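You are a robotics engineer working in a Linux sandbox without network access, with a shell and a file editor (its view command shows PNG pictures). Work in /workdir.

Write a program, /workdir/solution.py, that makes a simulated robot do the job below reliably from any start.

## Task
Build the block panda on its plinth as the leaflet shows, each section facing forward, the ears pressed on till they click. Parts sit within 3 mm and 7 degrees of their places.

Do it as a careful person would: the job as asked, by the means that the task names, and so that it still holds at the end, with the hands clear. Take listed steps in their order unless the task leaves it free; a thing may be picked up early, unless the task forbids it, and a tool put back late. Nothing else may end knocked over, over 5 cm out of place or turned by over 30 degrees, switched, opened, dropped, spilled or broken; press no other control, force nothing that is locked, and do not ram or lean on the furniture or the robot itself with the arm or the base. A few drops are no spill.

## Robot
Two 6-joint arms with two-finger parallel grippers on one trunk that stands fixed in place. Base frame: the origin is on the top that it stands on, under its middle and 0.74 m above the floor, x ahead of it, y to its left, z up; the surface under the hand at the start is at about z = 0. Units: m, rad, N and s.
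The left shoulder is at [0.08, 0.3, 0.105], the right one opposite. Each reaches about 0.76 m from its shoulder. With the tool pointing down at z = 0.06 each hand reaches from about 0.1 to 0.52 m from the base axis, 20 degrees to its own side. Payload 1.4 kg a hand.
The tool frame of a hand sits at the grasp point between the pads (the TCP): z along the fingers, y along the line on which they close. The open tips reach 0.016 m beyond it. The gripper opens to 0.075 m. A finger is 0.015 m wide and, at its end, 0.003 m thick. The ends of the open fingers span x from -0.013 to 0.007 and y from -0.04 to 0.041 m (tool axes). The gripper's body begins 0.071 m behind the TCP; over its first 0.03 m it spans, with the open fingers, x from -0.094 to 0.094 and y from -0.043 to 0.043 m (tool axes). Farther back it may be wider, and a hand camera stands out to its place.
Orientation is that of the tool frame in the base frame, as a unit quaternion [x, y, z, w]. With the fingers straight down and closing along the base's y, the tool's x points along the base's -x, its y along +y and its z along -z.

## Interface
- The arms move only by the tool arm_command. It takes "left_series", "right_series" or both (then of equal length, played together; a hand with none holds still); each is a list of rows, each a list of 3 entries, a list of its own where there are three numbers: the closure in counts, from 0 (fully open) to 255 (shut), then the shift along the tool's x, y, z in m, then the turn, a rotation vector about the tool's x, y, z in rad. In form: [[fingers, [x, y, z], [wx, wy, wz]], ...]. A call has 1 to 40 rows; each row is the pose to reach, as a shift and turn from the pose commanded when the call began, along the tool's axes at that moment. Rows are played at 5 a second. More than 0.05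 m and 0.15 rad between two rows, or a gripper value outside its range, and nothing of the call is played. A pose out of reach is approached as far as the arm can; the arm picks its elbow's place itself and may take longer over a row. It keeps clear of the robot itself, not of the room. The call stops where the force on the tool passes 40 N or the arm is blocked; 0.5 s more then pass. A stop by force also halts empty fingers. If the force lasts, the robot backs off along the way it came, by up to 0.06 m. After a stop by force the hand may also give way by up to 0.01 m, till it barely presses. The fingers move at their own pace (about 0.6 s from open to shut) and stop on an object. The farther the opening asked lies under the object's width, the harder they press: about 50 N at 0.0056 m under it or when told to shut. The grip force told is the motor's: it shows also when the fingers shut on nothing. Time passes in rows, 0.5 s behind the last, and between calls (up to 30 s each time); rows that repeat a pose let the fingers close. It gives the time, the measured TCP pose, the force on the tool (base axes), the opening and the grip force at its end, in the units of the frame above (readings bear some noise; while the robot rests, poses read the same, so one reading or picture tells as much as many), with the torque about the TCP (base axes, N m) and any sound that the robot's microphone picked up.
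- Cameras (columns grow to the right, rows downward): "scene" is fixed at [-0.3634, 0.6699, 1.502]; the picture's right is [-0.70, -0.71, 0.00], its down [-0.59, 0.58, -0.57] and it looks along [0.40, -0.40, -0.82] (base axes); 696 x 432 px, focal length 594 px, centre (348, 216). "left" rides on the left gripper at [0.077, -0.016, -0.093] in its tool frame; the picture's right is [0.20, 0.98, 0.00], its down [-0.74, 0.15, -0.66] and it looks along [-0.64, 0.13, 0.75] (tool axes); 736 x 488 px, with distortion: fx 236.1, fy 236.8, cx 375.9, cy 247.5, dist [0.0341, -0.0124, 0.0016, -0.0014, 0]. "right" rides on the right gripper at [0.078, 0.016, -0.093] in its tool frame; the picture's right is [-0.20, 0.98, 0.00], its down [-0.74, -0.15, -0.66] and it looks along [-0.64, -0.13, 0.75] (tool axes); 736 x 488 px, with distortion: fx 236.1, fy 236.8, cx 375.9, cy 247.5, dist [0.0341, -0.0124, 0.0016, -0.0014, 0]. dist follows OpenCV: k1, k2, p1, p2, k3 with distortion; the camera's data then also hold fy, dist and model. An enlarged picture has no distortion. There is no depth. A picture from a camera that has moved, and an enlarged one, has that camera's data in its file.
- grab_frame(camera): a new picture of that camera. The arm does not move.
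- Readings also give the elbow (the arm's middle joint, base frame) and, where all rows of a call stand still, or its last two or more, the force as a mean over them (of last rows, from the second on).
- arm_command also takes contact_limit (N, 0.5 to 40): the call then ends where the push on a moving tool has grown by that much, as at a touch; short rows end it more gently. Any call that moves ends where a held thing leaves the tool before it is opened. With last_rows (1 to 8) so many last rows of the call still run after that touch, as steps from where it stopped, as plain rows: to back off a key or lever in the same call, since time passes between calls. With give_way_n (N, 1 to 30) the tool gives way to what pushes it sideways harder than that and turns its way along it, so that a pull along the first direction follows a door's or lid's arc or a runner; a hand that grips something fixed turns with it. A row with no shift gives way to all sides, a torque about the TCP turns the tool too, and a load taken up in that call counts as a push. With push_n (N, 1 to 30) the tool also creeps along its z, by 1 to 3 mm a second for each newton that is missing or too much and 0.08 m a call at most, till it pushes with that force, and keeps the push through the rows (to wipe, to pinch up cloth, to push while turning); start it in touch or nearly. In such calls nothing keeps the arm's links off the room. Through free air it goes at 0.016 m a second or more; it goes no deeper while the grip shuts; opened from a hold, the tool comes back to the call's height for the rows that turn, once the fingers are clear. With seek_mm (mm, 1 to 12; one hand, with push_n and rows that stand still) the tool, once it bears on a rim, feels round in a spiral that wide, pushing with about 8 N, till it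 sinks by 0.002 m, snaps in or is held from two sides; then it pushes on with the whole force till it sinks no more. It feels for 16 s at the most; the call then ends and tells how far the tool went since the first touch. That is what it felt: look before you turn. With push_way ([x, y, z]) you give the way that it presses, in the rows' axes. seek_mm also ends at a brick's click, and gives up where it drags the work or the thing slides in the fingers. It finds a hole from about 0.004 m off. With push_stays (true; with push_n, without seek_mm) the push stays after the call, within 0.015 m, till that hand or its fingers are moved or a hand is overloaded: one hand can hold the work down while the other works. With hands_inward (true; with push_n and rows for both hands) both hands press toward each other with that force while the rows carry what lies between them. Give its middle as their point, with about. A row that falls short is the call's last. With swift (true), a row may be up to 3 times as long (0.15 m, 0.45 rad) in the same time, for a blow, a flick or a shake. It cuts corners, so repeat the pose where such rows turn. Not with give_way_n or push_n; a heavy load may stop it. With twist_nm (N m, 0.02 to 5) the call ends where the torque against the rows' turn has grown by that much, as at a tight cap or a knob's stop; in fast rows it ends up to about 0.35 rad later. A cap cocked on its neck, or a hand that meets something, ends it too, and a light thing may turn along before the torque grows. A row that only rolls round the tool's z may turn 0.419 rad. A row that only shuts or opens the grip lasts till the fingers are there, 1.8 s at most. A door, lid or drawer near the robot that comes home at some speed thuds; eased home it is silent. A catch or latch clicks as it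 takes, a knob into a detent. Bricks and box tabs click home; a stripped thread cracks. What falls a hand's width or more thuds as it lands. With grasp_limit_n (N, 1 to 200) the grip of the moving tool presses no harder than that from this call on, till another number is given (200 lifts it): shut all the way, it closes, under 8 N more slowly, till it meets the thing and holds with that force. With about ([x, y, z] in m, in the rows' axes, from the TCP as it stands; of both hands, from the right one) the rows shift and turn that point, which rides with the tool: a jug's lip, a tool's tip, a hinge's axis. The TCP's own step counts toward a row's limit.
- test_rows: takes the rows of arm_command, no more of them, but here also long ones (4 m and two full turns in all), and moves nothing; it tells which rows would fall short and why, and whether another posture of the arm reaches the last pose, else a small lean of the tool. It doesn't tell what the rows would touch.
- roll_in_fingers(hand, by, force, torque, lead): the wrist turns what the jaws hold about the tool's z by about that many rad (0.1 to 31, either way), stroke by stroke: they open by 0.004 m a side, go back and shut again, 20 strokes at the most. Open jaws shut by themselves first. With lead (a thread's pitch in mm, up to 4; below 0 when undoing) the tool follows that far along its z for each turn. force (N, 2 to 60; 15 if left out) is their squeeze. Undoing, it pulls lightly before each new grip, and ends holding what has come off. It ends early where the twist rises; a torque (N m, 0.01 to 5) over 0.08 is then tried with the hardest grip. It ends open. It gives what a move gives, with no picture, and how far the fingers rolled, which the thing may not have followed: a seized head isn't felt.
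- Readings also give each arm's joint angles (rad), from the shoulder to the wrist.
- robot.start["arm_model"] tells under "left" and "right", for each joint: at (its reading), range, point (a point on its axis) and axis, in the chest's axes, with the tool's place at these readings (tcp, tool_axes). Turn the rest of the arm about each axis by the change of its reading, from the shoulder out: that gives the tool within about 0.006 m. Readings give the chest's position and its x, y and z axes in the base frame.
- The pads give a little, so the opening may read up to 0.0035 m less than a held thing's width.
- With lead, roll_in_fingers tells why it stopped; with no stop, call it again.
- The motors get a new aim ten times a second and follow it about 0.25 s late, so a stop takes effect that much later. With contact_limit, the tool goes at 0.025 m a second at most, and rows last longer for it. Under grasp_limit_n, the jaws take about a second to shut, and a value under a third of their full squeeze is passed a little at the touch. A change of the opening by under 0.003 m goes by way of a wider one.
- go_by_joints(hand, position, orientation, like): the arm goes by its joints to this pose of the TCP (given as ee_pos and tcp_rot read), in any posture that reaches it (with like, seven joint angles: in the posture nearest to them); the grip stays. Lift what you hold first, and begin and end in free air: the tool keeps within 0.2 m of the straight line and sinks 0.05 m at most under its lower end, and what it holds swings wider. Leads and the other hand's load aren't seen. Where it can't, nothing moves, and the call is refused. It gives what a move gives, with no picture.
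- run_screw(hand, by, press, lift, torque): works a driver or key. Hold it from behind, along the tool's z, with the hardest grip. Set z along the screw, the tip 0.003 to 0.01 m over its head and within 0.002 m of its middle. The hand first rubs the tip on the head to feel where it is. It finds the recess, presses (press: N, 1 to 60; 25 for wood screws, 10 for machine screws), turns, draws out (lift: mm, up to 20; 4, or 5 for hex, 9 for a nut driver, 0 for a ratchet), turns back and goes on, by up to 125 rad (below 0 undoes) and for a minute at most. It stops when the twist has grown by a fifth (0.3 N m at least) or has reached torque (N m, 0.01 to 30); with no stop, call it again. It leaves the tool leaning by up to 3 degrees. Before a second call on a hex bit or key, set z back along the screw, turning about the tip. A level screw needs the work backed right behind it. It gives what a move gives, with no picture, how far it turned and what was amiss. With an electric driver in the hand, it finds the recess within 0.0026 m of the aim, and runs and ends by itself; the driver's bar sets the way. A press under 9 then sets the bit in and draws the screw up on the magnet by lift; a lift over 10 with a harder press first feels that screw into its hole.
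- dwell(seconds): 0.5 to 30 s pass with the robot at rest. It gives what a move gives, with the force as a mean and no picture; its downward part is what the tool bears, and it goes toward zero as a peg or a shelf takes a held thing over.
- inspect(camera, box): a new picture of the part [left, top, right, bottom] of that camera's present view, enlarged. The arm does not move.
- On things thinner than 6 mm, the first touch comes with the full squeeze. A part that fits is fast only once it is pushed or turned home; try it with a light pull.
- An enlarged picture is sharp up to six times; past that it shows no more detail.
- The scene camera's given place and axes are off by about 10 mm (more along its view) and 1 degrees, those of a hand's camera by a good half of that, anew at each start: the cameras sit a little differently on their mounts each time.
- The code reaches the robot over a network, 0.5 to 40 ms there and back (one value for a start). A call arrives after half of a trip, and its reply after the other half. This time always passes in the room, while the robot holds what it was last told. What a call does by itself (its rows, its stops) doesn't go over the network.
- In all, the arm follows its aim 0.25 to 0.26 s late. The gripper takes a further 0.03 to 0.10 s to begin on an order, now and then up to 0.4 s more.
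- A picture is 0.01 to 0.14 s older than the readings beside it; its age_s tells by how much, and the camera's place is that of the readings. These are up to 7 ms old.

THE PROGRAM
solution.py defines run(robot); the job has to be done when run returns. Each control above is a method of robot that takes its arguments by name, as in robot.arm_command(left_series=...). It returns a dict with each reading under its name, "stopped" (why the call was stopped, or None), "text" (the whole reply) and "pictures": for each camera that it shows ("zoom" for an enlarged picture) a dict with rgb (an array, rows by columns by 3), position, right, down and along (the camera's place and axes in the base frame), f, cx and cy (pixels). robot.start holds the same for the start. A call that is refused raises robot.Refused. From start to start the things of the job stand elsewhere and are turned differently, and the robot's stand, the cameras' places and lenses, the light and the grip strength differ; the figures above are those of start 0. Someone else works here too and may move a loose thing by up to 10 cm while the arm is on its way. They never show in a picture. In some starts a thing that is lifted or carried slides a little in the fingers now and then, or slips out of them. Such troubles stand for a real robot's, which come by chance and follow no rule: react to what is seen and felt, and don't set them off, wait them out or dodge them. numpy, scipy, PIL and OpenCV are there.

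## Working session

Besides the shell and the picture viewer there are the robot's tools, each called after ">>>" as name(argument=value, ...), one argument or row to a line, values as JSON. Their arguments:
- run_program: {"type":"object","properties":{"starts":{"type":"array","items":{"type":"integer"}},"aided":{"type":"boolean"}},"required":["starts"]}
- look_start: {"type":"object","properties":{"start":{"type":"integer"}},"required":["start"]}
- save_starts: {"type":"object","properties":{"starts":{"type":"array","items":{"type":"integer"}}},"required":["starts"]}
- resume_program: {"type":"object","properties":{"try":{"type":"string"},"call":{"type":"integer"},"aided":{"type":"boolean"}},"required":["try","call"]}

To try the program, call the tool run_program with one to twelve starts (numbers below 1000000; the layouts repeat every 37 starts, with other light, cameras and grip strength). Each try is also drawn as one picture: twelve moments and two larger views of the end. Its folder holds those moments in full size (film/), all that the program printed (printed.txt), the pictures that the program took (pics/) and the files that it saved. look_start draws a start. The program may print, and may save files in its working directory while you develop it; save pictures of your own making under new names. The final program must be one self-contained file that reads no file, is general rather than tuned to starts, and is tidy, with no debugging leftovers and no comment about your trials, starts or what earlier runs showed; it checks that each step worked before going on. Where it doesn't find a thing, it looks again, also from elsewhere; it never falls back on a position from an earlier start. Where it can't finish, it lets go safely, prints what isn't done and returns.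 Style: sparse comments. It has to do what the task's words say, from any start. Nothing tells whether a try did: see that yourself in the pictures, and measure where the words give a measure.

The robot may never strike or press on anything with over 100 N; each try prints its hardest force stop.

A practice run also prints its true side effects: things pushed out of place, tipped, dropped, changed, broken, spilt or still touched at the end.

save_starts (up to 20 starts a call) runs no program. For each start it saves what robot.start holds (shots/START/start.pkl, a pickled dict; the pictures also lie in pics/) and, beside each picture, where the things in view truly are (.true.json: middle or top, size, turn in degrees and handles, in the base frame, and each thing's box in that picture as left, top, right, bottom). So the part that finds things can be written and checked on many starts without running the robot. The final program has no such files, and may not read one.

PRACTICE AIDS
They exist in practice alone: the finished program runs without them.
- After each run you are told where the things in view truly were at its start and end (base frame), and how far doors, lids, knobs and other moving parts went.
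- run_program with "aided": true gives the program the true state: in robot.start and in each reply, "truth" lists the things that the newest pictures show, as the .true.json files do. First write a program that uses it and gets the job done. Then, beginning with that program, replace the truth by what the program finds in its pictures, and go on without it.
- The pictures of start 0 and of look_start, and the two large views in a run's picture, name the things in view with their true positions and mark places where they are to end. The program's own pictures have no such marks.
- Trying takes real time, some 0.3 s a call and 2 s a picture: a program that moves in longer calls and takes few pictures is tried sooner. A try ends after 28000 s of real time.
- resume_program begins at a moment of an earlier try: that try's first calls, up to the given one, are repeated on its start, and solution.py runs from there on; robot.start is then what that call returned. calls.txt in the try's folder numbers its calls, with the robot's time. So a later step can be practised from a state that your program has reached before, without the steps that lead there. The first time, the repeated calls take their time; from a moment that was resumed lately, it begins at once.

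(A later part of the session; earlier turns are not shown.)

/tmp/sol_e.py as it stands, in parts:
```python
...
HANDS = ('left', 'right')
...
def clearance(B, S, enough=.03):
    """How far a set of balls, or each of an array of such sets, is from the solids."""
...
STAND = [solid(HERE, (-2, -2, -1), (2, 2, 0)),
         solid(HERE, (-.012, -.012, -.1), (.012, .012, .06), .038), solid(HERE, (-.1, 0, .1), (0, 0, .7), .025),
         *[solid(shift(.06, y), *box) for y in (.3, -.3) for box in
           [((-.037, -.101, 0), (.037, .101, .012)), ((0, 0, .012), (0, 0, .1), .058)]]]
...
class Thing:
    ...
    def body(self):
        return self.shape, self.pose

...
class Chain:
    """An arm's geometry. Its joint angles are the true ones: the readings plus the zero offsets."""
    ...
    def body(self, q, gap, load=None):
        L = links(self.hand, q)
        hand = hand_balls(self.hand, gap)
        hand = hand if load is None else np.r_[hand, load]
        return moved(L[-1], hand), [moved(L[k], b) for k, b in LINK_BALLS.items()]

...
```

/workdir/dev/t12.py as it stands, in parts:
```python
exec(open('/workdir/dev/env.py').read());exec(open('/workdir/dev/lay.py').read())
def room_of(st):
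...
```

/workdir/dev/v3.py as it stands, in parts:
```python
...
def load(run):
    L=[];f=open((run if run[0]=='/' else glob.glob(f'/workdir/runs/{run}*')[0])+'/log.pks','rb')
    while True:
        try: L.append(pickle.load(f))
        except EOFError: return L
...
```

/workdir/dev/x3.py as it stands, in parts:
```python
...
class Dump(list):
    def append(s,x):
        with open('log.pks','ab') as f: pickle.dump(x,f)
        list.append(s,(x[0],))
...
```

```bash
cd /workdir && cat src/f_plan.py
```

```text
# ---------------------------------------------------------------- planning

PAD = np.array([-1, 0, 9]) * MM
HOVER = 24 * MM
HEADROOM = .12
HOLD = np.dtype([('pose', float, (4, 4)), ('width', float), ('cost', float)])
STANDOFF, PASSING_PLAY = shift(z=-55 * MM), 8 * MM
# If a plan has a sequel, the other hand takes the part over at its goal.
Plan = collections.namedtuple('Plan', 'thing arm hold care goal final cost sequel', defaults=[None])
# The play between an open finger and the part, the margin to other things, how far a part may lean
# as it is put on, and whether the pads may meet it askew.
Care = collections.namedtuple('Care', 'play margin lean askew')
CARES = [Care(4.5 * MM, 2.5 * MM, 1 * DEG, False), Care(3 * MM, 1.2 * MM, 4 * DEG, False),
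         Care(3 * MM, 1.5 * MM, 4 * DEG, True), Care(2.2 * MM, 0, 8 * DEG, False),
         Care(2.2 * MM, -1 * MM, 8 * DEG, True)]


def holds_of(poses, widths):
    holds = np.zeros(len(poses), HOLD)
    holds['pose'], holds['width'] = poses, widths
    return holds


def spans(shape, G, points):
    """Where lines along the closing axis, through these points of the tool, enter and leave the part."""
    way = G[:, None, :3, 1] + 1e-12
    start = apply(G, points)
    enter, leave = np.full(start.shape[:2], 1.), np.full(start.shape[:2], -1.)
    for lo, hi in shape.boxes:
        a, b = (lo - start) / way, (hi - start) / way
        a, b = np.minimum(a, b).max(2), np.maximum(a, b).min(2)
        enter, leave = np.where(a < b, np.minimum(enter, a), enter), np.where(a < b, np.maximum(leave, b), leave)
    return enter, leave


@functools.lru_cache(None)
def grasps(shape, reach=25 * MM):
    """Tool poses in the part's frame at which both pads meet it, and the width between the pads."""
    def stations(k):
        inner = shape.middle[k] + np.arange(-32, 33, 8) * MM
        ends = [e for d in (3.5 * MM, 6 * MM, 12 * MM) for e in (shape.lo[k] + d, shape.hi[k] - d)]
        every = np.unique(np.round(np.r_[inner, ends], 5))
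        return every[abs(every - shape.middle[k]) < reach]

    G = np.array([frame(np.roll([0, *spot], k), np.roll(np.diag([sign, sign, 1]), k - 1, 0)) for k in range(3)
                  for spot in itertools.product(stations((k + 1) % 3), stations((k + 2) % 3)) for sign in (1, -1)])
    enter, leave = spans(shape, G, corners((-3 * MM,) * 3, (3 * MM,) * 3) * [1, 0, 1])
    lo, hi = enter.min(1), leave.max(1)
    keep = (np.ptp(enter, axis=1) < 1e-6) & (np.ptp(leave, axis=1) < 1e-6) & (lo < hi) & (hi - lo < 60 * MM)
    G[:, :3, 3] += G[:, :3, 1] * ((lo + hi) / 2)[:, None]
    spins = np.array([turn(1, a) for a in np.arange(0, 360, 6) * DEG]) @ frame(-PAD)
    return holds_of((G[keep, None] @ spins).reshape(-1, 4, 4), np.repeat(np.round(hi - lo, 5)[keep], len(spins)))


@functools.lru_cache(None)
def end_grasps(shape):
    """Holds that leave room on the part for a second hand."""
    holds = grasps(shape, 37 * MM)
    aside = apply(holds['pose'], PAD[None])[:, 0] - shape.middle
    holds, own = holds[abs(aside[:, np.argmax(shape.hi - shape.lo)]) > 14 * MM], np.array(solids(shape, HERE))
    free = [clearance(moved(h['pose'], hand_balls('left', h['width'] + PASSING_PLAY)), own) for h in holds]
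    return holds[np.array(free) > 2 * MM]


def lowest_point(poses):
    """How high the open hand is over the ground at each of these poses."""
    B = hand_balls('left', .05)
    return (poses[:, 2, :3] @ B[:, :3].T + poses[:, 2, 3:] - B[:, 3]).min(1)


@functools.lru_cache(None)
def askew_grasps(shape, way):
    """Holds at which the pads meet the part, lying that way, askew, and turn it as they shut."""
    rng, pose, G = np.random.default_rng(0), lying(shape, np.reshape(way, (4, 4))), grasps(shape)['pose']
    G = rng.choice(G[(lowest_point(pose @ G) > 2 * MM) & (abs(pose @ G)[:, 2, 1] < .6)], 20000)
    way, angle = rng.uniform(0, 2 * np.pi, len(G)), rng.uniform(6, 32, len(G)) * DEG
    skew = np.tile(frame(PAD), (len(G), 1, 1))
    skew[:, :3, :3] = Rotation.from_rotvec(np.c_[np.cos(way), 0 * way, np.sin(way)] * angle[:, None]).as_matrix()
    skew[:, :3, 3] += rng.uniform(-4, 4, (len(G), 3)) * MM
    G = G @ skew @ frame(-PAD)
    enter, leave = spans(shape, G, np.array([[0, 0, 12], [-5, 0, 15], [5, 0, 15], [5, 0, 0], [-20, 0, 0]]) * MM)
    lo, hi = enter.min(1), leave.max(1)
    G[:, :3, 3] += G[:, :3, 1] * ((lo + hi) / 2)[:, None]
    holds = holds_of(G, np.ceil((hi - lo) / (2 * MM)) * 2 * MM)
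    holds['cost'] = angle / (6 * DEG)
    fits = (enter[:, 0] < lo + 7 * MM) & (leave[:, 0] > hi - 7 * MM) & (hi - lo < 66 * MM)
    return holds[fits & (lowest_point(pose @ G) > 0)]


def varied(holds, count):
    """The cheapest holds, with those of a direction that is already among them put further back."""
    holds = holds[np.argsort(holds['cost'])]
    used, rank = collections.Counter(), []
    for cost, key in zip(holds['cost'], map(tuple, np.round(holds['pose'][:, :3, 1:3] * 3).reshape(-1, 6))):
        rank.append(cost + .7 * used[key])
        used[key] += 1
    return holds[np.argsort(rank)[:count]]


def tilt_of(M):
    """How far the tool is tilted from straight down, counted positive with the camera on the low side."""
    return np.arctan2(-M[..., 2, 0], -M[..., 2, 2])


def rise_above(shape, pose, tool):
    """The lift that takes the finger tips well over the part."""
    return apply(pose, shape.corners)[:, 2].max() - tool[2, 3] + 30 * MM


def above(tool, height):
    """The tool raised by that much, along the planes of its pads where these slant."""
    across = tool[:3, 1] * (abs(tool[2, 1]) < .6)
    way = UP - across * across[2]
    return frame(way * height / way[2]) @ tool


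def rated(holds, shape, pose):
    """Holds near the part's middle, deep enough and with the camera looking past it, are the best."""
    holds = holds.copy()
    M = pose @ holds['pose']
    pad = apply(M, PAD[None])[:, 0]
    aside = pad - apply(pose, shape.middle)
    depth = apply(pose, corners(shape.lo, shape.hi))[:, 2].max() - pad[:, 2]
    holds['cost'] += norm(aside[:, :2]) / (12 * MM) + 3 * np.exp(-depth / (5 * MM)) + (tilt_of(M) / DEG - 18) ** 2 / 600
    return holds


def quarter_turns(thing, care):
    """Ways to let go of a tipped part so that it ends on a better face, each with the holds that can turn it there."""
    shape, size, up = thing.shape, thing.shape.hi - thing.shape.lo, thing.pose[2, :3]
    faces = [UP] if up[2] > -.7 else [np.array(v, float) for v in ((1, 0, 0), (-1, 0, 0), (0, -1, 0))]
    holds, out = grasps(shape), []
    holds = holds[(abs(up @ holds['pose'][:, :3, 1].T) < .3) & (up @ holds['pose'][:, :3, 2].T < -.3)]
    for share, face in itertools.product((.3, .6), faces):
        back = unit(up - face * (up @ face))
        lean = min(share * np.arctan2(abs(size @ back), abs(size @ face)), 28 * DEG)
        way = frame(R=rot(swing(face * np.cos(lean) + back * np.sin(lean), UP)))
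        fit = holds[abs(face @ holds['pose'][:, :3, 1].T) < .3]
        for pose in (lying(shape, frame(R=thing.pose[:3, :3])), lying(shape, way)):
            fit = fit[lowest_point(pose @ fit['pose']) > care.margin + 2 * MM]
        out += [(way, fit)] * (len(fit) > 0)
    return out


class Planner:
    def __init__(self, room, arms):
        self.room, self.arms = room, arms
        self.rng, self.failures = np.random.default_rng(0), []

    def sift(self, arm, thing, pose, holds, care, final=False, without=()):
        """Those holds with which the arm can have the part at that pose, with the cost of it added."""
        M = pose @ holds['pose']
        k = (abs(M[:, 2, 1]) < .6) & (M[:, 2, 2] < -.3)
        holds, M = holds[k], M[k]
        low, high = (joints_for(arm.hand, shift(z=z) @ M) for z in (6 * MM, HOVER))
        reserve = arm.reserve(low)
        low[:, 3] = high[:, 3] = np.minimum(low[:, 3], 1)
        slack = np.minimum(arm.slack(low), arm.slack(high))
        k = (slack > 3 * DEG) & (-.7 * reserve <= care.lean * final)
        holds, M = holds[k], M[k]
        holds['cost'] += 2 * np.exp(-reserve[k] / (6 * DEG)) + 6 * np.exp(-slack[k] / (6 * DEG))
        for failed in (pose for who, pose in self.failures if who is arm):
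            unlike = (norm(M[:, :3, 3] - failed[:3, 3]) / .025) ** 2 + 4 * ((M - failed) ** 2).sum((1, 2))
            holds['cost'] += 5 * np.exp(-unlike)
        S = arm.surroundings(self.room, (thing, *without))
        free = np.zeros(len(M))
        for width in np.unique(holds['width']):
            B = hand_balls(arm.hand, width + 2 * care.play)
            same = np.flatnonzero(holds['width'] == width)
            for sample in (B[::-9], B):
                if len(same):
                    free[same] = clearance(moved(M[same], sample), S, 8 * MM)
                    same = same[free[same] > care.margin]
        holds['cost'] += 6 * np.exp(-free / (2.5 * MM))
        holds, M = holds[free > care.margin], M[free > care.margin]
        if len(M):
            to_stand = clearance(moved(M, hand_balls(arm.hand, .06)[::5]), np.array(STAND[1:]), .06)
            holds['cost'] += 4 * np.exp(-to_stand / .015)
        if final and len(M):
            eyes, middle = apply(M, CAMERA_BALLS[:1, :3] * [1, SIDE[arm.hand], 1]), apply(pose, thing.shape.middle)
            lines = middle + (eyes - middle) * np.linspace(.1, .8, 12)[:, None]
            holds['cost'] += 5 * (clearance(np.pad(lines, ((0, 0), (0, 0), (0, 1))), S) < 0)
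            if thing.shape.radius > .04 and pose[2, 3] > .09 and care.lean < 8 * DEG:
                # Seen from straight above, a wide part hides the one that it goes on.
                holds = holds[norm((eyes - middle)[:, 0, :2]) > (.42 + care.lean) * norm((eyes - middle)[:, 0])]
        return holds

    def passes(self, arm, thing, pose, hold, care, without=()):
        """Whether the open hand can go down to that hold, and up from it."""
        S, own = arm.surroundings(self.room, (thing, *without)), np.array(solids(thing.shape, pose))
        tool, gap = pose @ hold['pose'], hold['width'] + 2 * care.play
        for z in spaced(0, rise_above(thing.shape, pose, tool), 12 * MM):
            q, lean = arm.solve(above(tool, z))
            if q is None or lean > care.lean + z * 4 or arm.clear(q, gap, S) < care.margin - .3 * MM:
                return False
            if clearance(arm.body(q, gap)[0], own) < care.play / 2 - 1 * MM:
                return False
        return arm.may_reach(tool, 2 * max(care.margin, 0))

    def usable(self, thing, poses, care, final=False, without=(), holds=None, count=40):
        """For each arm that has any, the best holds of the part at one of these poses."""
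        if holds is None:
            askew = care.askew and not final
            holds = askew_grasps(thing.shape, tuple(thing.way().flat)) if askew else grasps(thing.shape)
        found = collections.defaultdict(list)
        for arm, pose in itertools.product(self.arms, poses):
            ranked = varied(rated(self.sift(arm, thing, pose, holds, care, final, without), thing.shape, pose), 80)
            passing = (h for h in ranked if self.passes(arm, thing, pose, h, care, without))
            found[arm] += itertools.islice(passing, count)
        return {arm: np.array(holds) for arm, holds in found.items() if holds}

    def direct(self, thing, goals, care):
        """The best way to one of the goals with a single grasp."""
        plans = []
        for arm in self.arms if not care.askew else ():
            takes = self.sift(arm, thing, thing.pose, grasps(thing.shape), care)
            for goal in goals:
                holds = varied(rated(self.sift(arm, thing, goal, takes, care, True), thing.shape, goal), 100)
                plans += [Plan(thing, arm, h, care, goal, True, h['cost']) for h in holds]
        return next((p for p in sorted(plans, key=lambda p: p.cost)
                     if all(self.passes(p.arm, thing, M, p.hold, care) for M in (thing.pose, p.goal))), None)

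    def resting_places(self, thing, way, avoid):
        """Poses of the part, turned that way, in free spots of the table: the roomy and near ones first."""
        shape = thing.shape
        spots = [(x, y, self.room.level((x, y, 0))) for x in spaced(.08, .48, .02) for y in spaced(-.5, .6, .02)]
        turns = np.array([turn(2, a) @ lying(shape, way) for a in np.arange(0, 360, 30) * DEG])
        spots = np.reshape([frame(p) for p in spots if self.room.seen_free(p)], (-1, 1, 4, 4))
        poses = (spots @ turns).reshape(-1, 4, 4)
        if not len(poses):
            return poses, np.zeros(0)
        B = moved(poses, balls(skin(shape.lo, shape.hi, .024), 0))
        B[..., 2] = 12 * MM
        S = self.room.obstacles([thing], [*avoid, *widened(STAND[1:], .035)])
        free = clearance(B, S[S[:, 11] + abs(S[:, 6:9] * S[:, 12:15]).sum(1) + S[:, 15] > 11 * MM], .04)
        distance = norm(poses[:, :3, 3] - thing.middle())
        cost = 2 * np.exp(-(free - .01) / .012) + distance / .25 + self.rng.random(len(free))
        order = np.argsort(cost)
        order = order[free[order] > .012]
        return poses[order], cost[order]

    def set_aside(self, thing, care, takes, leaves=None, way=HERE, avoid=()):
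        """A move by one of the takes to a free spot at which one of the leaves, if they are given, can be had."""
        needs = [takes] if leaves is None else [leaves, takes]
        if not all(needs):
            return None
        poses, costs = self.resting_places(thing, way, avoid)
        for sets in needs:
            reach = np.any([arm.slack(joints_for(arm.hand, poses @ G)) > 10 * DEG
                            for arm, holds in sets.items() for G in varied(holds, 12)['pose']], 0)
            poses, costs = poses[reach], costs[reach]

        def best_at(pose, sets):
            ranked = sorted(((h['cost'], arm, h) for arm, holds in sets.items()
                             for h in self.sift(arm, thing, pose, holds, care)), key=lambda r: r[0])
            return next((r for r in ranked[:8] if self.passes(r[1], thing, pose, r[2], care)), None)

        plans = []
        for pose, cost in zip(poses[:400], costs):
            best = list(itertools.takewhile(bool, (best_at(pose, sets) for sets in needs)))
            if len(best) == len(needs):
                plans.append(Plan(thing, *best[-1][1:], care, pose, False, cost + sum(b[0] for b in best)))
            if len(plans) == 10:
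                break
        return min(plans, key=lambda p: p.cost, default=None)

    def by_table(self, thing, goals, care):
        """A move to a free spot from which one of the goals can then be reached."""
        takes = self.usable(thing, [thing.pose], care)
        return takes and self.set_aside(thing, care, takes, self.usable(thing, goals, care, True))

    def meeting_place(self, giver, first, second):
        """A pose of the part in the air at which both hands can take their holds and draw back from them."""
        n, hands = 20000, [(giver, first['pose']), (giver.other, second['pose'])]
        poses = np.tile(HERE, (n, 1, 1))
        poses[:, :3, :3] = Rotation.random(n, random_state=self.rng).as_matrix()
        poses[:, :3, 3] = self.rng.uniform([.2, -.2, .17], [.42, .2, .32], (n, 3))
        ends = [(arm, joints_for(arm.hand, poses @ G @ back)) for arm, G in hands for back in (HERE, STANDOFF)]
        slack = np.min([arm.slack(Q) for arm, Q in ends], 0)
        over_stack = np.exp(-(norm((poses[:, :3, 3] - self.room.plinth.middle())[:, :2]) / .15) ** 2)
        cost = 4 * np.exp(-np.maximum(slack, 0) / (15 * DEG)) + 8 * poses[:, 2, 3] + over_stack
        cost += sum(np.maximum((poses @ G)[:, 2, 2], 0) for _, G in hands)
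        for k in [k for k in np.argsort(cost) if slack[k] > 10 * DEG][:150]:
            postures = {arm: Q[k] for arm, Q in ends[::2]}
            S = {arm: self.room.obstacles(extra=arm.other.outline(postures[arm.other])[:3]) for arm in postures}
            if all(arm.clear(Q[k], WIDEST, S[arm]) > .025 for arm, Q in ends):
                return poses[k]
        return None

    def handover(self, thing, care):
        """A move in which one hand passes the part to the other, which can then stand it upright."""
        shape, holds, stand, pairs = thing.shape, end_grasps(thing.shape), lying(thing.shape, HERE), []
        M = stand @ holds['pose']
        seconds = holds[(abs(M[:, 2, 1]) < .1) & (M[:, 2, 2] < -.85) & (lowest_point(M) > 4 * MM)]
        seconds = varied(rated(seconds, shape, stand), 120)
        for arm, takes in self.usable(thing, [thing.pose], care, holds=holds, count=20).items():
            for first, second in itertools.product(takes, seconds):
                A, B = (moved(h['pose'], hand_balls(a.hand, h['width'] + PASSING_PLAY))
                        for a, h in ((arm, first), (arm.other, second)))
                gap = (cdist(A[:, :3], B[:, :3]) - A[:, 3:] - B[:, 3]).min()
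                if gap > 9 * MM:
                    pairs.append((first['cost'] + second['cost'] + 20 * np.exp(-gap / (8 * MM)), arm, first, second))
        for cost, arm, first, second in sorted(pairs, key=lambda p: p[0])[:40:4]:
            goal = self.meeting_place(arm, first, second)
            sequel = goal is not None and self.set_aside(thing, CARES[0], {arm.other: np.array([second])})
            if sequel:
                return Plan(thing, arm, first, care, goal, False, cost, sequel)
        return None

    def righting(self, thing, care):
        """A move that turns a tipped part upright or toward that, or else takes it to where that can be done."""
        plan, turns = self.handover(thing, care), quarter_turns(thing, care)
        for way, holds in turns:
            plan = plan or self.set_aside(thing, care, self.usable(thing, [thing.pose], care, holds=holds), way=way)
        if plan:
            return plan
        leaves = dict.fromkeys(self.arms, varied(turns[-1][1], 40)) if turns else None
        return self.set_aside(thing, care, self.usable(thing, [thing.pose], care), leaves, thing.way())

    def clearing(self, thing, care, depth=2):
        """A move that takes away a neighbour which is in the way of every grasp."""
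        def free(without):
            return self.usable(thing, [thing.pose], care, without=without, count=1)

        others = (t for t in self.room.loose() if t is not thing)
        near = sorted(others, key=lambda t: norm(t.middle() - thing.middle()))[:4]
        if free([]) or not free(near):
            return None
        avoid = [solid(frame(thing.middle()), (0, 0, -.1), (0, 0, .1), .14)]
        for group in filter(free, [*itertools.combinations(near, 1), *itertools.combinations(near, 2), near]):
            for other in group:
                plan = self.set_aside(other, care, self.usable(other, [other.pose], care), None, other.way(), avoid)
                plan = plan or depth > 1 and self.clearing(other, care, depth - 1)
                if plan:
                    return plan
        return None

    def next_move(self, parts, goals):
        """The next move toward having one of these parts at one of the goals."""
        for care in CARES:
            for way in (lambda t: self.direct(t, goals, care),
                        lambda t: self.by_table(t, goals, care) if t.upright() else self.righting(t, care),
                        lambda t: self.clearing(t, care)):
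                plans = list(filter(None, map(way, parts)))
                if plans:
                    return min(plans, key=lambda p: p.cost)
        return None

    def route(self, arm, goal, gap, load=None):
        """Joint angles to pass through, on straight lines, on the way to the goal."""
        held = [s for t in self.room.held if load is None for s in solids(*t.body())]
        S = self.room.obstacles(extra=arm.other.outline() + held)
        ends = [arm.q, goal]
        tight = [arm.clear(q, gap, S, load) for q in ends]
        places = [arm.tool(q)[:3, 3] for q in ends]

        def passable(a, b, margin):
            points = spaced(a, b, 2.5 * DEG)
            for q in points[np.argsort(np.arange(len(points)) * .618 % 1)]:
                p = arm.tool(q)[:3, 3]
                need = min([margin] + [c - 1.5 * MM + norm(p - e) * margin * 6 for c, e in zip(tight, places)])
                height = min([HEADROOM] + [e[2] + (norm((p - e)[:2]) - .02) * margin * 150 for e in places])
                if p[2] < height or arm.clear(q, gap, S, load) < need:
                    return False
            return True

        nodes = list(ends)
        for q, z in itertools.product(ends, (.025, .05, .09, .14, .2)):
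            M = arm.tool(q)
            inward = unit([.06, .3 * SIDE[arm.hand], 0] - M[:3, 3] * [1, 1, 0])
            nodes += [arm.solve(frame(inward * z * k + [0, 0, z]) @ M)[0] for k in (0, .6)]
            nodes += [arm.solve(M @ shift(z=-z))[0]] * bool(held)
        nodes = [q for q in nodes if q is not None]
        for more, margin in ((0, .016), (30, .014), (0, .008), (60, .003)):
            known = {}
            for _ in range(more):
                q = ends[0] + self.rng.random() * (ends[1] - ends[0]) + self.rng.normal(size=6) * .35
                q[1:3] = self.rng.uniform([-.9, 1.5], [.3, 2.1])
                if arm.slack(q) > 0 and arm.clear(q, gap, S, load) > .02:
                    nodes.append(q)
            Q = np.array(nodes)
            length = norm((Q[:, None] - Q) * [1, 1.5, 1.5, .7, .5, .3]) + .15
            for _ in range(400):
                for (i, j), ok in known.items():
                    if not ok:
                        length[i, j] = length[j, i] = 0
                before = dijkstra(length, indices=0, return_predecessors=True)[1]
                if before[1] < 0:
                    break
                path = [1]
                while path[0]:
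                    path.insert(0, before[path[0]])
                for edge in map(tuple, map(sorted, zip(path, path[1:]))):
                    if edge not in known:
                        known[edge] = passable(*Q[list(edge)], margin)
                    if not known[edge]:
                        break
                else:
                    return Q[path[1:]]
        return None
```

```bash
cd /workdir && cat src/g_arm.py src/i_job.py
```

```text
# ---------------------------------------------------------------- driving an arm

OUT_OF_REACH = 'out of reach'
SLIPPED = 'left the tool'


class Trouble(Exception):
    """A step has not worked as it should."""


class Moved(Trouble):
    """Loose parts are not where the plan took them to be."""


class Lost(Trouble):
    """The plinth is not where it was."""


class Arm(Chain):
    def __init__(self, robot, hand):
        super().__init__(hand)
        self.robot, self.counts, self.gains, self.clicked, self.bumps = robot, 0, np.ones(3), False, 0
        self.take_in(robot.start)
        picture = robot.start['pictures'][hand]
        view = self.view_of(picture, HERE)
        self.K, self.size, self.gains = view.K, np.array(view.size), colour_cast(view)
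        axes = Rotation.from_matrix(np.c_[picture['right'], picture['down'], picture['along']]).as_matrix()
        self.mount = self.fitted_mount = inv(self.tool()) @ frame(picture['position'], axes)

    def call(self, control, **arguments):
        try:
            reply = getattr(self.robot, control)(**arguments)
        except self.robot.Refused as refusal:
            raise Trouble(f'the robot refused a call ({refusal})') from refusal
        self.clicked |= any(sound in str(reply.get('heard')) for sound in ('snap', 'click'))
        return reply

    def take_in(self, reply):
        self.reply = reply
        self.reading = np.delete(reply[self.hand + '_joint angles'], 2)
        self.q, self.gap = self.reading + self.offsets, reply[self.hand + '_finger_gap']

    def camera(self, reading=None):
        return self.tool((self.reading if reading is None else reading) + self.offsets) @ self.mount

    def rows(self, path):
        back = inv(self.tool(self.reading))
        steps = [back @ self.tool(q - self.offsets) for q in path]
        return [[self.counts, M[:3, 3].tolist(), rotvec(M).tolist()] for M in steps]

    def may_reach(self, tool, margin):
        """Whether the robot, which keeps clear of its own body, lets the arm take that pose with so much to spare."""
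        def to_stand(q):
            return np.inf if q is None else self.clear(q, WIDEST, np.array(STAND[1:]))

        q = self.solve(tool)[0]
        if to_stand(q) > .025:
            return True
        q = min([q] + [self.solve(frame(way) @ tool)[0] for way in corners([-margin] * 3, [margin] * 3)], key=to_stand)
        above = np.array([q[0], -.2, 1.8, .9, np.pi / 2, q[5]])
        rows = self.rows([*np.linspace(self.q, above, 6)[1:], *np.linspace(above, q, 7)[1:]])
        text = self.call('test_rows', **{self.hand + '_series': rows})['text']
        return 'no clear posture' not in text or 'other arm' in text

    def play(self, path, **options):
        """Plays one row for each set of joint angles; tells why it was stopped, if it was."""
        while len(path):
            rows = list(itertools.takewhile(lambda row: norm(row[2]) < 2.8, self.rows(path[:40])))
            self.take_in(self.call('arm_command', **{self.hand + '_series': rows}, **options))
            self.other.take_in(self.reply)
            if self.reply['stopped'] or OUT_OF_REACH in self.reply['text']:
                return self.reply['stopped'] or OUT_OF_REACH
            path = path[len(rows):]
            if len(path):
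                path = self.eased(path[:1])[:-1] + path
        return None

    def eased(self, points):
        """Rows along straight lines of the joints, easing in and out of each."""
        path = [self.q]
        for q in points:
            start = path[-1]
            poses = [self.tool(p) for p in np.linspace(start, q, 9)]
            pace = max(max(norm(d[:3]) / .045, norm(d[3:]) / .135) for d in map(offset, poses, poses[1:]))
            n = int(8 * pace) + 3
            speed = np.minimum(np.minimum(np.arange(1, n + 1), np.arange(n, 0, -1)), 2)
            path += [start + (q - start) * share for share in np.cumsum(speed) / speed.sum()]
        return path[1:]

    def line(self, M, pivot=None, step=12 * MM, **options):
        """Goes straight to a near pose, as far as it can be reached."""
        start = self.tool()
        d = offset(start, M)
        n = int(max(norm(d[:3]) / step, norm(d[3:]) / .06)) + 1
        path = [self.solve(nudge(start, d * k / n), pivot)[0] for k in range(1, n + 1)]
        path = list(itertools.takewhile(lambda q: q is not None, path))
        if not path or norm(d[:3]) > .15:
            return OUT_OF_REACH
        return self.play(path + path[-1:], **options)

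    def open_to(self, gap):
        self.counts = int(np.clip(round(255 * (1 - gap / WIDEST)), 0, 255))

    def opening(self):
        return WIDEST * (1 - self.counts / 255)

    def set_fingers(self, gap):
        self.open_to(gap)
        self.play([self.q] * 3)

    def view_of(self, picture, pose):
        K = np.array([[picture['f'], 0, picture['cx']], [0, picture.get('fy', picture['f']), picture['cy']], [0, 0, 1]])
        rgb = np.clip(picture['rgb'] * np.float32(self.gains), 0, 255)
        view = View(rgb.astype(np.float32), K, pose)
        if np.any(picture.get('dist', 0)):
            view.rgb, view.valid = (cv2.undistort(a, K, np.array(picture['dist'])) for a in (view.rgb, view.valid))
        return view

    def shoot(self, points=None):
        """A whole picture, or one enlarged around these points."""
        if points is None:
            return self.view_of(self.call('grab_frame', camera=self.hand)['pictures'][self.hand], self.camera())
        X = apply(inv(self.camera()), points) @ self.K.T
        uv = np.clip(X[:, :2] / np.maximum(X[:, 2:], .01), 0, self.size)
        return self.enlarge((uv.min(0) + uv.max(0)) / 2, np.clip((np.ptp(uv, axis=0) / self.size).max(), 1 / 6, .9))

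    def enlarge(self, middle, share):
        size = self.size * share
        corner = np.clip(middle - size / 2, 0, self.size - size)
        reply = self.call('inspect', camera=self.hand, box=[int(v) for v in (*corner, *corner + size)])
        return self.view_of(reply['pictures']['zoom'], self.camera())

    def hide_hand(self, view, bodies=()):
        """Masks what the hand hides."""
        tool = view.pose @ inv(self.mount)
        d = Drawing(view, [(s, tool @ M) for s, M in fingers(self.gap)] + list(bodies), False)
        hidden = np.isin(d.body, (0, 1))[d.face] | view.cover([solid(tool, (-.094, -.052, -.1), (.008, .052, -.062))])
        view.valid = view.valid * ~grown(hidden, view.K[0, 0] * .014)
        return view

    def find_mount(self, views):
        """Where the camera truly sits, from the open fingers in pictures with different backgrounds."""
        view = View(np.max([v.rgb for v in views], 0), views[0].K, self.mount)
        tips = np.array([0, 0, .016])
        small = view.scaled(.25)
        dark = np.float32(np.clip(4.45 - colour_features(small.rgb)[..., :1], -.4, .4)).repeat(6, 2)
        way = unit(tips - self.mount[:3, 3])
        trials = []
        for depth in (-.012, -.006, 0, .006, .012):
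            score, uv = slide(small, dark, [(s, frame(way * depth) @ M) for s, M in fingers(self.gap)], 22)
            ray = unit(small.rays(small.project(tips) + uv))
            trials.append((score, self.mount[:3, 3] + ray * (norm(tips - self.mount[:3, 3]) + depth)))
        hand = Rigid(frame(max(trials, key=lambda t: t[0])[1]), [(s, frame(-tips) @ M) for s, M in fingers(self.gap)],
                     spread(6, .4))
        view.valid[int(view.project([.006, 0, -.028])[1]):] = 0
        align(view, [hand], [], [(k, blur, False, False, 1) for k, blur in
                                 ((.25, 2), (.25, 2), (.25, 1.5), (.5, 2), (.5, 1.5), (1, 1.5), (1, 1))])
        self.mount = self.fitted_mount = frame(tips) @ inv(hand.pose) @ self.mount


Sighting = collections.namedtuple('Sighting', 'arm reading thing relative weight')
JOINT_AXES = [(2, -1), (1, 0), (1, 0), (1, 0), (0, 1), (2, 1)]


def sighting(arm, thing, rigid, camera):
    """A thing's pose as seen from the camera, weighted by the fit and by how loosely the arm holds its pose."""
    L = lever(rigid.pose[:3, 3] - camera[:3, 3])
    variance = 4 * np.linalg.inv(rigid.seen + spread(30, 10)) + L @ np.linalg.inv(spread(1.5, .3)) @ L.T
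    return Sighting(arm, arm.reading, thing, inv(camera) @ rigid.pose, np.linalg.inv(variance))


def calibrate(arms, sightings, level_of):
    """Finds the joints' zero offsets and the things' poses that agree best with all sightings."""
    things = list(dict.fromkeys(s.thing for s in sightings))
    n = 12 * len(arms)
    for _ in range(5):
        H, g = np.zeros((n + 6 * len(things),) * 2), np.zeros(n + 6 * len(things))

        def add(columns, J, weight, error, robust=True):
            if robust:
                weight = weight / (1 + error @ weight @ error / 20)
            H[np.ix_(columns, columns)] += J.T @ weight @ J
            g[columns] -= J.T @ weight @ error

        for k, arm in enumerate(arms):
            add(12 * k + np.arange(6), np.eye(6), np.eye(6) / (2.5 * DEG) ** 2, arm.offsets, False)
            drift = offset(HERE, arm.mount @ inv(arm.fitted_mount))
            add(12 * k + np.arange(6, 12), np.eye(6), spread(.15, .5), drift, False)
        for k, thing in enumerate(things):
            level, doubt = level_of(thing)
            error = np.r_[0, 0, thing.pose[2, 3] - level, np.cross(UP, thing.pose[:3, 2])]
            add(n + 6 * k + np.arange(6), np.eye(6), spread([1e4, 1e4, doubt], [.5, .5, 1e4]) * thing.upright(), error)
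        for s in sightings:
            L = links(s.arm.hand, s.reading + s.arm.offsets)
            seen = L[-1] @ s.arm.mount @ s.relative
            axes = [M[:3, a] * (sign * SIDE[s.arm.hand] or 1) for M, (a, sign) in zip(L, JOINT_AXES)]
            axes += list(L[-1][:3, :3].T)
            turns = [np.r_[np.cross(a, seen[:3, 3] - M[:3, 3]), a] for a, M in zip(axes, L + [L[-1]] * 2)]
            J = np.c_[np.array(turns[:6]).T, np.r_[L[-1][:3, :3], np.zeros((3, 3))], np.array(turns[6:]).T, -np.eye(6)]
            add(np.r_[12 * arms.index(s.arm) + np.arange(12), n + 6 * things.index(s.thing) + np.arange(6)],
                J, s.weight, offset(s.thing.pose, seen))
        step = np.linalg.solve(H, g)
        for arm, d in zip(arms, step[:n].reshape(-1, 12)):
            arm.offsets = arm.offsets + d[:6]
            arm.mount, arm.q = nudge(HERE, d[6:]) @ arm.mount, arm.reading + arm.offsets
        for thing, d in zip(things, step[n:].reshape(-1, 6)):
            thing.pose = nudge(thing.pose, d)
# ---------------------------------------------------------------- building

TOUCH = 12
MOST_MOVES = 18
LEANS_ALLOWED = np.array([1.8, 2.1, 2.3, 2.6, np.inf]) * MM
FAULTS = (Trouble, ValueError, cv2.error)
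OVER_PEGS = PEG_HEIGHT + 4.5 * MM
# Where to aim on each try at the pegs: toward the camera, and across that.
AIMS = np.array([[0, 0], [0, 0], [1.6, 0], [-1.6, 0], [0, 1.4], [0, -1.4]]) * MM
# How a part may have moved in the fingers: down and aside in mm, and its swing in degrees.
SLIPS = [(4, 0, 0), (8, 0, 0), (13, 0, 0), (-5, 0, 0), (3, 5, 0), (3, -5, 0), (3, 0, 14), (3, 0, -14)]


def in_axes(M, belief):
    """A belief given in the axes of M, in the base's axes."""
    R = np.kron(np.eye(2), M[:3, :3])
    return R @ belief @ R.T


def misplaced(n, pose, goal):
    """How far the underside of step n's part is from its place: to the side, and above it at the pegs."""
    shape, base, D = SHAPES[STEPS[n].kind], STEPS[STEPS[n].base], inv(goal) @ pose
    feet = corners(shape.lo, shape.hi)[::2] * [.7, .7, 1]
    pegs = apply(inv(STEPS[n].place) @ base.place, SHAPES[base.kind].pegs)
    pegs = pegs[(abs(pegs - shape.middle) < (shape.hi - shape.lo) / 2)[:, :2].all(1)]
    return norm((apply(D, feet) - feet)[:, :2]).max(), apply(D, pegs)[:, 2].max()


class Load:
    """A part between the fingers; grip is its pose in the tool's frame, origin the tool's pose when it was taken."""

    def __init__(self, arm, thing, origin, play):
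        self.arm, self.thing, self.origin, self.play = arm, thing, origin, play
        self.grip, self.width = inv(origin) @ thing.pose, arm.gap

    def pose(self):
        return self.arm.tool() @ self.grip

    def tool_for(self, pose):
        return pose @ inv(self.grip)

    def balls(self):
        return moved(self.grip, part_balls(self.thing.shape))

    def squared(self):
        """The grip with the part's faces flat against the pads."""
        across = HERE[:3, 1]
        grip = about(PAD, swing(nearest_axis(self.grip, across), across)) @ self.grip
        return shift(y=-np.mean(spans(self.thing.shape, inv(grip)[None], PAD[None]))) @ grip

    def gone(self):
        return self.arm.gap < min(self.width - 10 * MM, 12 * MM)

    def rigid(self, slide=1., swing=1.5, skew=.15):
        """The part where it is thought to be, with so much doubt along the pads and across them."""
        belief = spread([slide, skew, slide], [skew, swing, skew])
        return Rigid(self.pose(), [(self.thing.shape, HERE)], in_axes(self.arm.tool(), belief))

    def fit(self, view, others, slide=1., swing=1.5, skew=.15):
        """Finds the part in the fingers, in which it may have slid or swung; tells how well it fits."""
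        tool, part, loose = self.arm.tool(), self.rigid(slide, swing, skew), self.rigid(8, 12, max(skew, .3))
        m = refit(view, part, others, [], 0)
        options = [(self.pose(), 0), (part.pose, 250)]
        if m.edges < .3 or apart(part.pose, loose.pose) > 2 * MM:
            pad, across = apply(tool, PAD), tool[:3, 1]
            level = unit(np.cross(across, UP))
            slips = [frame(np.cross(across, level) * down * MM + level * aside * MM) @ about(pad, across * angle * DEG)
                     for down, aside, angle in SLIPS]
            refit(view, loose, others, [offset(loose.pose, pose) for pose in (part.pose, *slips @ loose.pose)], 1)
            options.append((loose.pose, 700))
        # A change of the grip has to explain the picture clearly better.
        pose = min(options, key=lambda o: match(view, [(self.thing.shape, o[0])], others).misfit + o[1])[0]
        self.grip = inv(tool) @ pose
        return match(view.scaled(.5), [(self.thing.shape, pose)], others)


class Job:
    def __init__(self, robot):
        self.room = Room()
        self.arms = [Arm(robot, hand) for hand in HANDS]
        self.arms[0].other, self.arms[1].other = self.arms[::-1]
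        self.planner = Planner(self.room, self.arms)
        self.sight = Sight(self.room, self.arms, self.planner)
        self.load = None

    def close_view(self, arm, body, held=()):
        """An enlarged picture of that body."""
        points = apply(body[1], body[0].corners)
        middle = (points.min(0) + points.max(0)) / 2
        view = arm.hide_hand(arm.shoot((points[:, None] + .012 * AROUND).reshape(-1, 3)), held)
        return view.facing(middle, 1.1 * norm(points - middle).max() + .012, PIXEL)

    def check_hold(self):
        if self.load and self.load.gone():
            raise Trouble(f'the {self.load.thing.kind} has slipped out of the fingers')
< truncated lines 303-408 >
... @ d[:3], 0, 0, 0] for d in level_starts(doubt * MM)]
        refit(view, rigid, [], starts)
        if match(view.scaled(.5), rigid.placed()[:1], rigid.placed()[1:]).edges < .1:
            raise Trouble(f'the {taker.hand} hand does not find the {thing.kind} in the other')
        thing.pose = rigid.pose

    def hand_over(self, plan):
        """Passes the part in the air to the other hand."""
        self.carry(plan.goal)
        self.see_load()
        thing, giver, taker, hold = plan.thing, plan.arm, plan.sequel.arm, plan.sequel.hold
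        thing.pose, gap = self.load.pose(), hold['width'] + 2 * PASSING_PLAY
        q = taker.solve(thing.pose @ hold['pose'] @ STANDOFF)[0]
        if q is None:
            raise Trouble(f'the {taker.hand} arm does not reach the other')
        taker.open_to(gap)
        self.sight.travel(taker, q, alone=False)
        try:
            for doubt, short in ((8, 28 * MM), (2, 0)):
                self.see_offer(taker, doubt)
                left = self.lower(taker, thing.pose @ hold['pose'] @ shift(z=-short), 1.5 * MM)
            if norm(left) > 5 * MM:
                raise Trouble(f'the fingers do not get round the {thing.kind}')
            load = Load(taker, thing, taker.tool(), plan.sequel.care.play)
            taker.set_fingers(0)
            if abs(taker.gap - hold['width']) > 5 * MM:
                raise Trouble(f'the {thing.kind} is not between the fingers')
        except FAULTS:
            taker.set_fingers(gap)
            taker.line(taker.tool() @ STANDOFF)
            raise
        self.load, load.width, load.grip = load, taker.gap, load.squared()
        load.origin = load.tool_for(plan.sequel.goal)
        giver.set_fingers(giver.gap + 2 * PASSING_PLAY)
        giver.line(giver.tool() @ STANDOFF)
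        thing.pose = load.pose()
        self.sight.park(giver)
        self.see_load(3, 4, .6)

    def can_set(self, pose):
        """Whether the part, as it now lies in the fingers, can be set down at that pose."""
        arm = self.load.arm
        q, lean = arm.solve(self.load.tool_for(pose))
        S = arm.surroundings(self.room)
        return q is not None and lean < 9 * DEG and arm.clear(q, arm.gap + 3 * MM, S) > -1.5 * MM

    def check_reach(self, pose):
        if not self.can_set(pose):
            raise Trouble(f'the {self.load.thing.kind} has slid too far in the fingers')

    def view_stack(self, arm, n, first, others=()):
        """Takes a picture from over the place of step n, and finds in it what is built."""
        view = arm.hide_hand(arm.enlarge(arm.size * [.5, 0], .74), others)
        belief = spread(3, 1) if first else spread(1.2, .3)
        self.sight.fit_stack(view, n, belief, list(others), level_starts(*[4 * MM, 9 * MM][:1 + first]))
        return view

    def see_stack(self, arm, thing, n, first=False):
        """Fits the part and the stack in one picture; gives the part's pose and its place as this hand sees them."""
        room, load = self.room, self.load
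        part = load.rigid() if load else Rigid(thing.pose, [(thing.shape, HERE)], spread(2, 2))
        view = self.view_stack(arm, n, first, part.placed())
        built, loose = room.built(), self.sight.neighbours(view, room.built().values())
        others = [t.body() for t in built.values()] + loose
        m = load.fit(view, others) if load else refit(view, part, others, level_starts(4 * MM))
        part = load.rigid() if load else part
        if m.seen > .5 and m.edges < .08:
            raise Trouble(f'the {thing.kind} is not where it should be')
        base = built.pop(STEPS[n].base)
        own = Rigid(base.pose, [(base.shape, HERE)], spread([.4, .4, .2], [.1, .1, .4]))
        align(view, [own], [t.body() for t in built.values()] + loose + part.placed(), FINE)
        return part.pose, own.pose @ inv(STEPS[base.step].place) @ STEPS[n].place

    def line_up(self, n, goal, aim):
        """Brings the part over its pegs; gives the place that it is over."""
        arm, thing = self.load.arm, self.load.thing
        toward = unit((arm.camera()[:3, 3] - goal[:3, 3]) * [1, 1, 0])
        aside = frame(aim[0] * toward + aim[1] * np.cross(UP, toward))
        for _ in range(4):
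            self.check_reach(goal)
            over = aside @ goal @ shift(z=OVER_PEGS)
            self.hover(arm, self.load.tool_for(over), 1 * MM, 2, over[:3, 3])
            pose, goal = self.see_stack(arm, thing, n)
            if misplaced(n, pose, aside @ goal)[0] < 1.4 * MM:
                break
        return aside @ goal

    def press_home(self, arm, way):
        """Goes that way to the side and presses down, harder step by step, till a click is heard; then eases off."""
        depth = 0
        while not arm.clicked and depth < 15 * MM:
            arm.line(shift(*way, -4 * MM) @ arm.tool())
            depth, way = depth + 4 * MM, way / 2
        if depth:
            arm.line(shift(z=.8 * depth) @ arm.tool())

    def seat(self, n):
        """Lowers the part onto its pegs; an ear must click."""
        load = self.load
        arm, thing, clicks = load.arm, load.thing, load.thing.kind == 'ear'
        goal = self.see_stack(arm, thing, n, True)[1]
        for aim in AIMS:
            goal, arm.clicked = self.line_up(n, goal, aim), False
            self.lower(arm, load.tool_for(goal @ shift(z=-3 * MM)), 7 * MM, 3 * MM, goal[:3, 3])
            if clicks and arm.clicked:
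                return
            pose, goal = self.see_stack(arm, thing, n)
            aside, height = misplaced(n, pose, goal)
            if aside < 4 * MM and height < (6 if clicks else 5) * MM:
                if clicks:
                    self.press_home(arm, offset(pose, goal)[:2] * .7)
                if arm.clicked or not clicks:
                    return
            self.rise(arm, max(OVER_PEGS - height, 6 * MM))
        raise Trouble(f'the {thing.kind} does not go onto its pegs')

    def put_on(self, goal, n):
        load, room = self.load, self.room
        arm, thing = load.arm, load.thing
        if abs(heading(inv(room.place(n)) @ goal)) > 1.5:
            load.grip = load.grip @ HALF_TURN
        self.carry(room.place(n) @ frame(STEPS[n].aside + [0, 0, HOVER]))
        try:
            self.seat(n)
        except Trouble:
            if not (thing.kind == 'ear' and arm.clicked):
                raise
        if thing.kind == 'ear':
            thing.step = n
        self.let_go(room.place(n))
        if thing.step is None:
            self.check_seat(arm, thing, n)

    def check_seat(self, arm, thing, n):
        """Enters the part as built if it sits in its place with the fingers off."""
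        self.room.things.remove(thing)
        try:
            thing.pose, goal = self.see_stack(arm, thing, n)
        finally:
            self.room.things.append(thing)
        if max(misplaced(n, thing.pose, goal)) > 4.5 * MM or norm(offset(thing.pose, goal)[3:]) > 6 * DEG:
            raise Trouble(f'the {thing.kind} does not sit in its place')
        thing.step, thing.pose = n, self.room.place(n)

    def let_go(self, pose):
        load, self.load = self.load, None
        arm, thing, S = load.arm, load.thing, self.room.obstacles()
        gaps = arm.gap + spaced(2 * load.play + 1.5 * MM, 5 * MM, 2 * MM)
        thing.pose = pose
        self.room.held.remove(thing)
        self.room.things.append(thing)
        arm.set_fingers(next((gap for gap in gaps if arm.clear(arm.q, gap, S) > 0), gaps[-1]))
        self.rise(arm, rise_above(thing.shape, pose, arm.tool()))

    def put_down(self, goal=None):
        """Stands the part on the table: at the goal if that can be done, else wherever it can."""
        load = self.load
        arm, thing = load.arm, load.thing
        if goal is None or not self.can_set(goal):
            thing.pose, takes = load.pose(), {arm: holds_of([inv(load.squared())], load.width + 2 * MM)}
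            plans = (self.planner.set_aside(thing, care, takes, None, way)
                     for way in (HERE, nearest_rest(thing.shape, load.origin @ load.grip)) for care in CARES[::3])
            goal = next((plan.goal for plan in plans if plan), None)
        if goal is None:
            return self.put_back()
        self.carry(shift(z=HOVER) @ goal)
        self.see_load()
        self.check_reach(goal)
        self.hover(arm, load.tool_for(shift(z=12 * MM) @ goal), 2 * MM)
        if self.lower(arm, load.tool_for(shift(z=-4 * MM) @ goal), 7 * MM, 3 * MM)[2] > 13 * MM:
            self.sight.suspect(goal[:3, 3])
            raise Trouble(f'something is in the way of the {thing.kind}')
        self.let_go(settled(thing.shape, load.pose()))
        self.locate(arm, thing)

    def put_back(self):
        """Returns the part to where it was taken from, and looks for it anew."""
        load = self.load
        if apart(load.arm.tool(), load.origin) > .05:
            self.carry(shift(z=HOVER) @ load.origin @ load.grip)
        self.lower(load.arm, load.origin, 3 * MM, 3 * MM)
        self.let_go(load.pose())
        self.sight.forget(load.thing)

    def advance(self, n):
        """Makes one move toward that step of the leaflet."""
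        kind = STEPS[n].kind
        if not self.room.loose(kind) and not self.sight.search(lambda: self.room.loose(kind)):
            raise Trouble(f'the {kind} is not to be found')
        goal = self.room.place(n)
        plan = self.planner.next_move(self.room.loose(kind), [goal] + [goal @ HALF_TURN] * (kind in SYMMETRIC))
        if plan is None:
            self.sight.second_look(min(self.room.loose(kind), key=lambda t: t.looks))
            raise Trouble(f'there is no way to take the {kind}')
        self.carry_out(plan, n)

    def carry_out(self, plan, n):
        at, tipped = plan.thing.pose, not plan.thing.upright()
        try:
            self.take(plan)
            at = plan.goal
            if plan.final and self.can_set(plan.goal):
                self.put_on(plan.goal, n)
            elif plan.sequel:
                self.hand_over(plan)
                self.put_down(plan.sequel.goal)
            else:
                self.put_down(None if plan.final else plan.goal)
        except Trouble:
            self.planner.failures.append((plan.arm, at @ plan.hold['pose']))
            raise
        if tipped:
            plan.thing.lead = plan.thing.looks = 0
            self.sight.second_look(plan.thing)

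    def recover(self, trouble):
        """Gets the hand free and empty, and finds out how things lie now."""
        load = self.load
        if load:
            load.arm.play([load.arm.q] * 4)
        if load and load.gone():
            self.load = None
            self.room.held.remove(load.thing)
        for arm in self.arms:
            if arm.clear(arm.q, arm.gap, self.room.obstacles(), self.load and self.load.balls()) < 10 * MM:
                self.rise(arm, 30 * MM)
        if self.load:
            self.put_down()
        elif load:
            self.sight.find_fallen(load.thing.kind, load.pose()[:3, 3])
        if not isinstance(trouble, Moved):
            self.sight.find_stack()
        self.sight.search(lambda: not self.sight.missing(), 10)

    def build(self):
        self.sight.survey()
        trouble, moves = None, collections.Counter()
        while (n := len(self.room.built())) < len(STEPS):
            moves[n] += 1
            if moves[n] > MOST_MOVES:
                raise trouble or Trouble(f'the {STEPS[n].kind} could not be put on')
            try:
                if trouble:
                    self.recover(trouble)
                trouble = None
                self.advance(n)
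            except FAULTS as new:
                trouble = new
                print(f'Step {n}: {trouble}.')

    def straighten(self):
        """Draws the head over its place; the layers under it follow within the play of their pegs."""
        head = self.room.built()[HEAD]
        plans = [Plan(head, arm, holds[0], care, None, True, holds[0]['cost'] + care.lean / DEG) for care in CARES[:2]
                 for arm, holds in self.planner.usable(head, [head.pose], care, True, count=1).items()]
        if not plans:
            raise Trouble('there is no way to take hold of the head')
        _, arm, hold, care, *_ = min(plans, key=lambda p: p.cost)
        height, gap = rise_above(head.shape, head.pose, head.pose @ hold['pose']), hold['width'] + 2 * care.play
        arm.open_to(gap)
        self.sight.travel(arm, arm.solve(shift(z=height) @ head.pose @ hold['pose'])[0])
        self.view_stack(arm, HEAD, True)
        self.hover(arm, shift(z=height - 9 * MM) @ head.pose @ hold['pose'], .4 * care.play)
        if norm(self.lower(arm, head.pose @ hold['pose'], 1.5 * MM)) > 4.5 * MM:
            raise Trouble('the fingers do not get round the head')
        self.view_stack(arm, HEAD, False)
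        load = Load(arm, head, arm.tool(), care.play)
        load.grip = load.squared()
        try:
            arm.set_fingers(hold['width'] - 4 * MM)
            self.hover(arm, load.tool_for(self.room.place(HEAD)), .6 * MM, 4)
        finally:
            arm.set_fingers(gap)
        for n, thing in self.room.built().items():
            thing.pose = self.room.place(n)
        self.rise(arm, height)

    def finish(self):
        """Measures the panda and straightens it as long as it leans; tells which parts are not in their places."""
        for allowed in LEANS_ALLOWED:
            try:
                errors = self.sight.audit()
                if max([far for far, _ in errors[SHOULDER:] if far < 8 * MM], default=0) < allowed:
                    return [step.kind for step, (far, angle) in zip(STEPS, errors) if far > 3 * MM or angle > 7 * DEG]
                self.straighten()
            except FAULTS as trouble:
                print(f'Final check: {trouble}.')
                with contextlib.suppress(*FAULTS):
                    self.recover(trouble)
        raise Trouble('the panda could not be measured')

    def withdraw(self):
        """Leaves both hands empty and out of the way."""
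        for attempt in (self.put_down, self.put_back):
            with contextlib.suppress(*FAULTS):
                if self.load:
                    attempt()
        with contextlib.suppress(*FAULTS):
            if self.load:
                self.lower(self.load.arm, shift(z=-.14) @ self.load.arm.tool(), 5 * MM)
                self.let_go(self.load.pose())
        for arm in self.arms:
            with contextlib.suppress(*FAULTS):
                self.sight.park(arm)


def run(robot):
    job = Job(robot)
    try:
        job.build()
        astray = job.finish()
        print(f'Not done. Not in their places: {", ".join(astray)}.' if astray else 'The panda is built.')
    except FAULTS as trouble:
        left = [step.kind for n, step in enumerate(STEPS) if n and n not in job.room.built()]
        print(f'Not done, because {trouble}. Not put on: {", ".join(left) or "nothing"}.')
    job.withdraw()
```

```bash
cd /workdir && cat > dev/p2.py <<'E'
exec(open('/workdir/dev/env.py').read())
import pickle,re
d=pickle.load(open('runs/037_start0/probe.pkl','rb'))
ch={h:Chain(h) for h in HANDS}
rows=[]
for h,q,t in d:
    if 'every row' in t: lab=0
    elif "robot's body" in t and 'no clear posture' in t and 'other arm' not in t: lab=1
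    else: continue
    hand,ls=ch[h].body(q,.04)
    B=np.r_[hand,ls[0][4:],ls[1],ls[2]]
    rows.append((h,q,lab,hand,B,t))
lab=np.array([r[2] for r in rows]);print(len(rows),lab.sum())
S=np.array(STAND[1:])
c=np.array([clearance(r[4],S,.1) for r in rows])
for lo,hi in zip([-1,-.02,-.01,0,.01,.02,.03,.05,.08],[-.02,-.01,0,.01,.02,.03,.05,.08,1]):
    k=(c>=lo)&(c<hi);print(lo,hi,k.sum(),lab[k].sum())
# occupancy from the free poses
import matplotlib;matplotlib.use('Agg');import matplotlib.pyplot as plt
fig,ax=plt.subplots(2,3,figsize=(18,11))
F=np.concatenate([r[3] for r in rows if r[2]==0])
for a,(z0,z1) in zip(ax.flat,[(0,.03),(.03,.06),(.06,.09),(.09,.13),(.13,.18),(.18,.3)]):
    k=(F[:,2]>z0)&(F[:,2]<z1);a.plot(F[k,1],F[k,0],'g.',ms=1);a.set_title(str((z0,z1)));a.set_xlim(.35,-.35);a.set_ylim(-.15,.3);a.set_aspect(1);a.grid()
    for r,cc in zip(rows,c):
        if r[2]==1 and cc>.015:
            P=r[3];k=(P[:,2]>z0)&(P[:,2]<z1);a.plot(P[k,1],P[k,0],'r.',ms=1,alpha=.5)
plt.tight_layout();plt.savefig('m.png',dpi=70)
E
python dev/p2.py
```

```text
551 221
-1 -0.02 176 157
-0.02 -0.01 27 21
-0.01 0 35 22
0 0.01 42 17
0.01 0.02 41 1
0.02 0.03 44 2
0.03 0.05 115 1
0.05 0.08 71 0
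0.08 1 0 0Traceback (most recent call last):
  File "/workdir/dev/p2.py", line 19, in <module>
    import matplotlib;matplotlib.use('Agg');import matplotlib.pyplot as plt
    ^^^^^^^^^^^^^^^^^
ModuleNotFoundError: No module named 'matplotlib'
```

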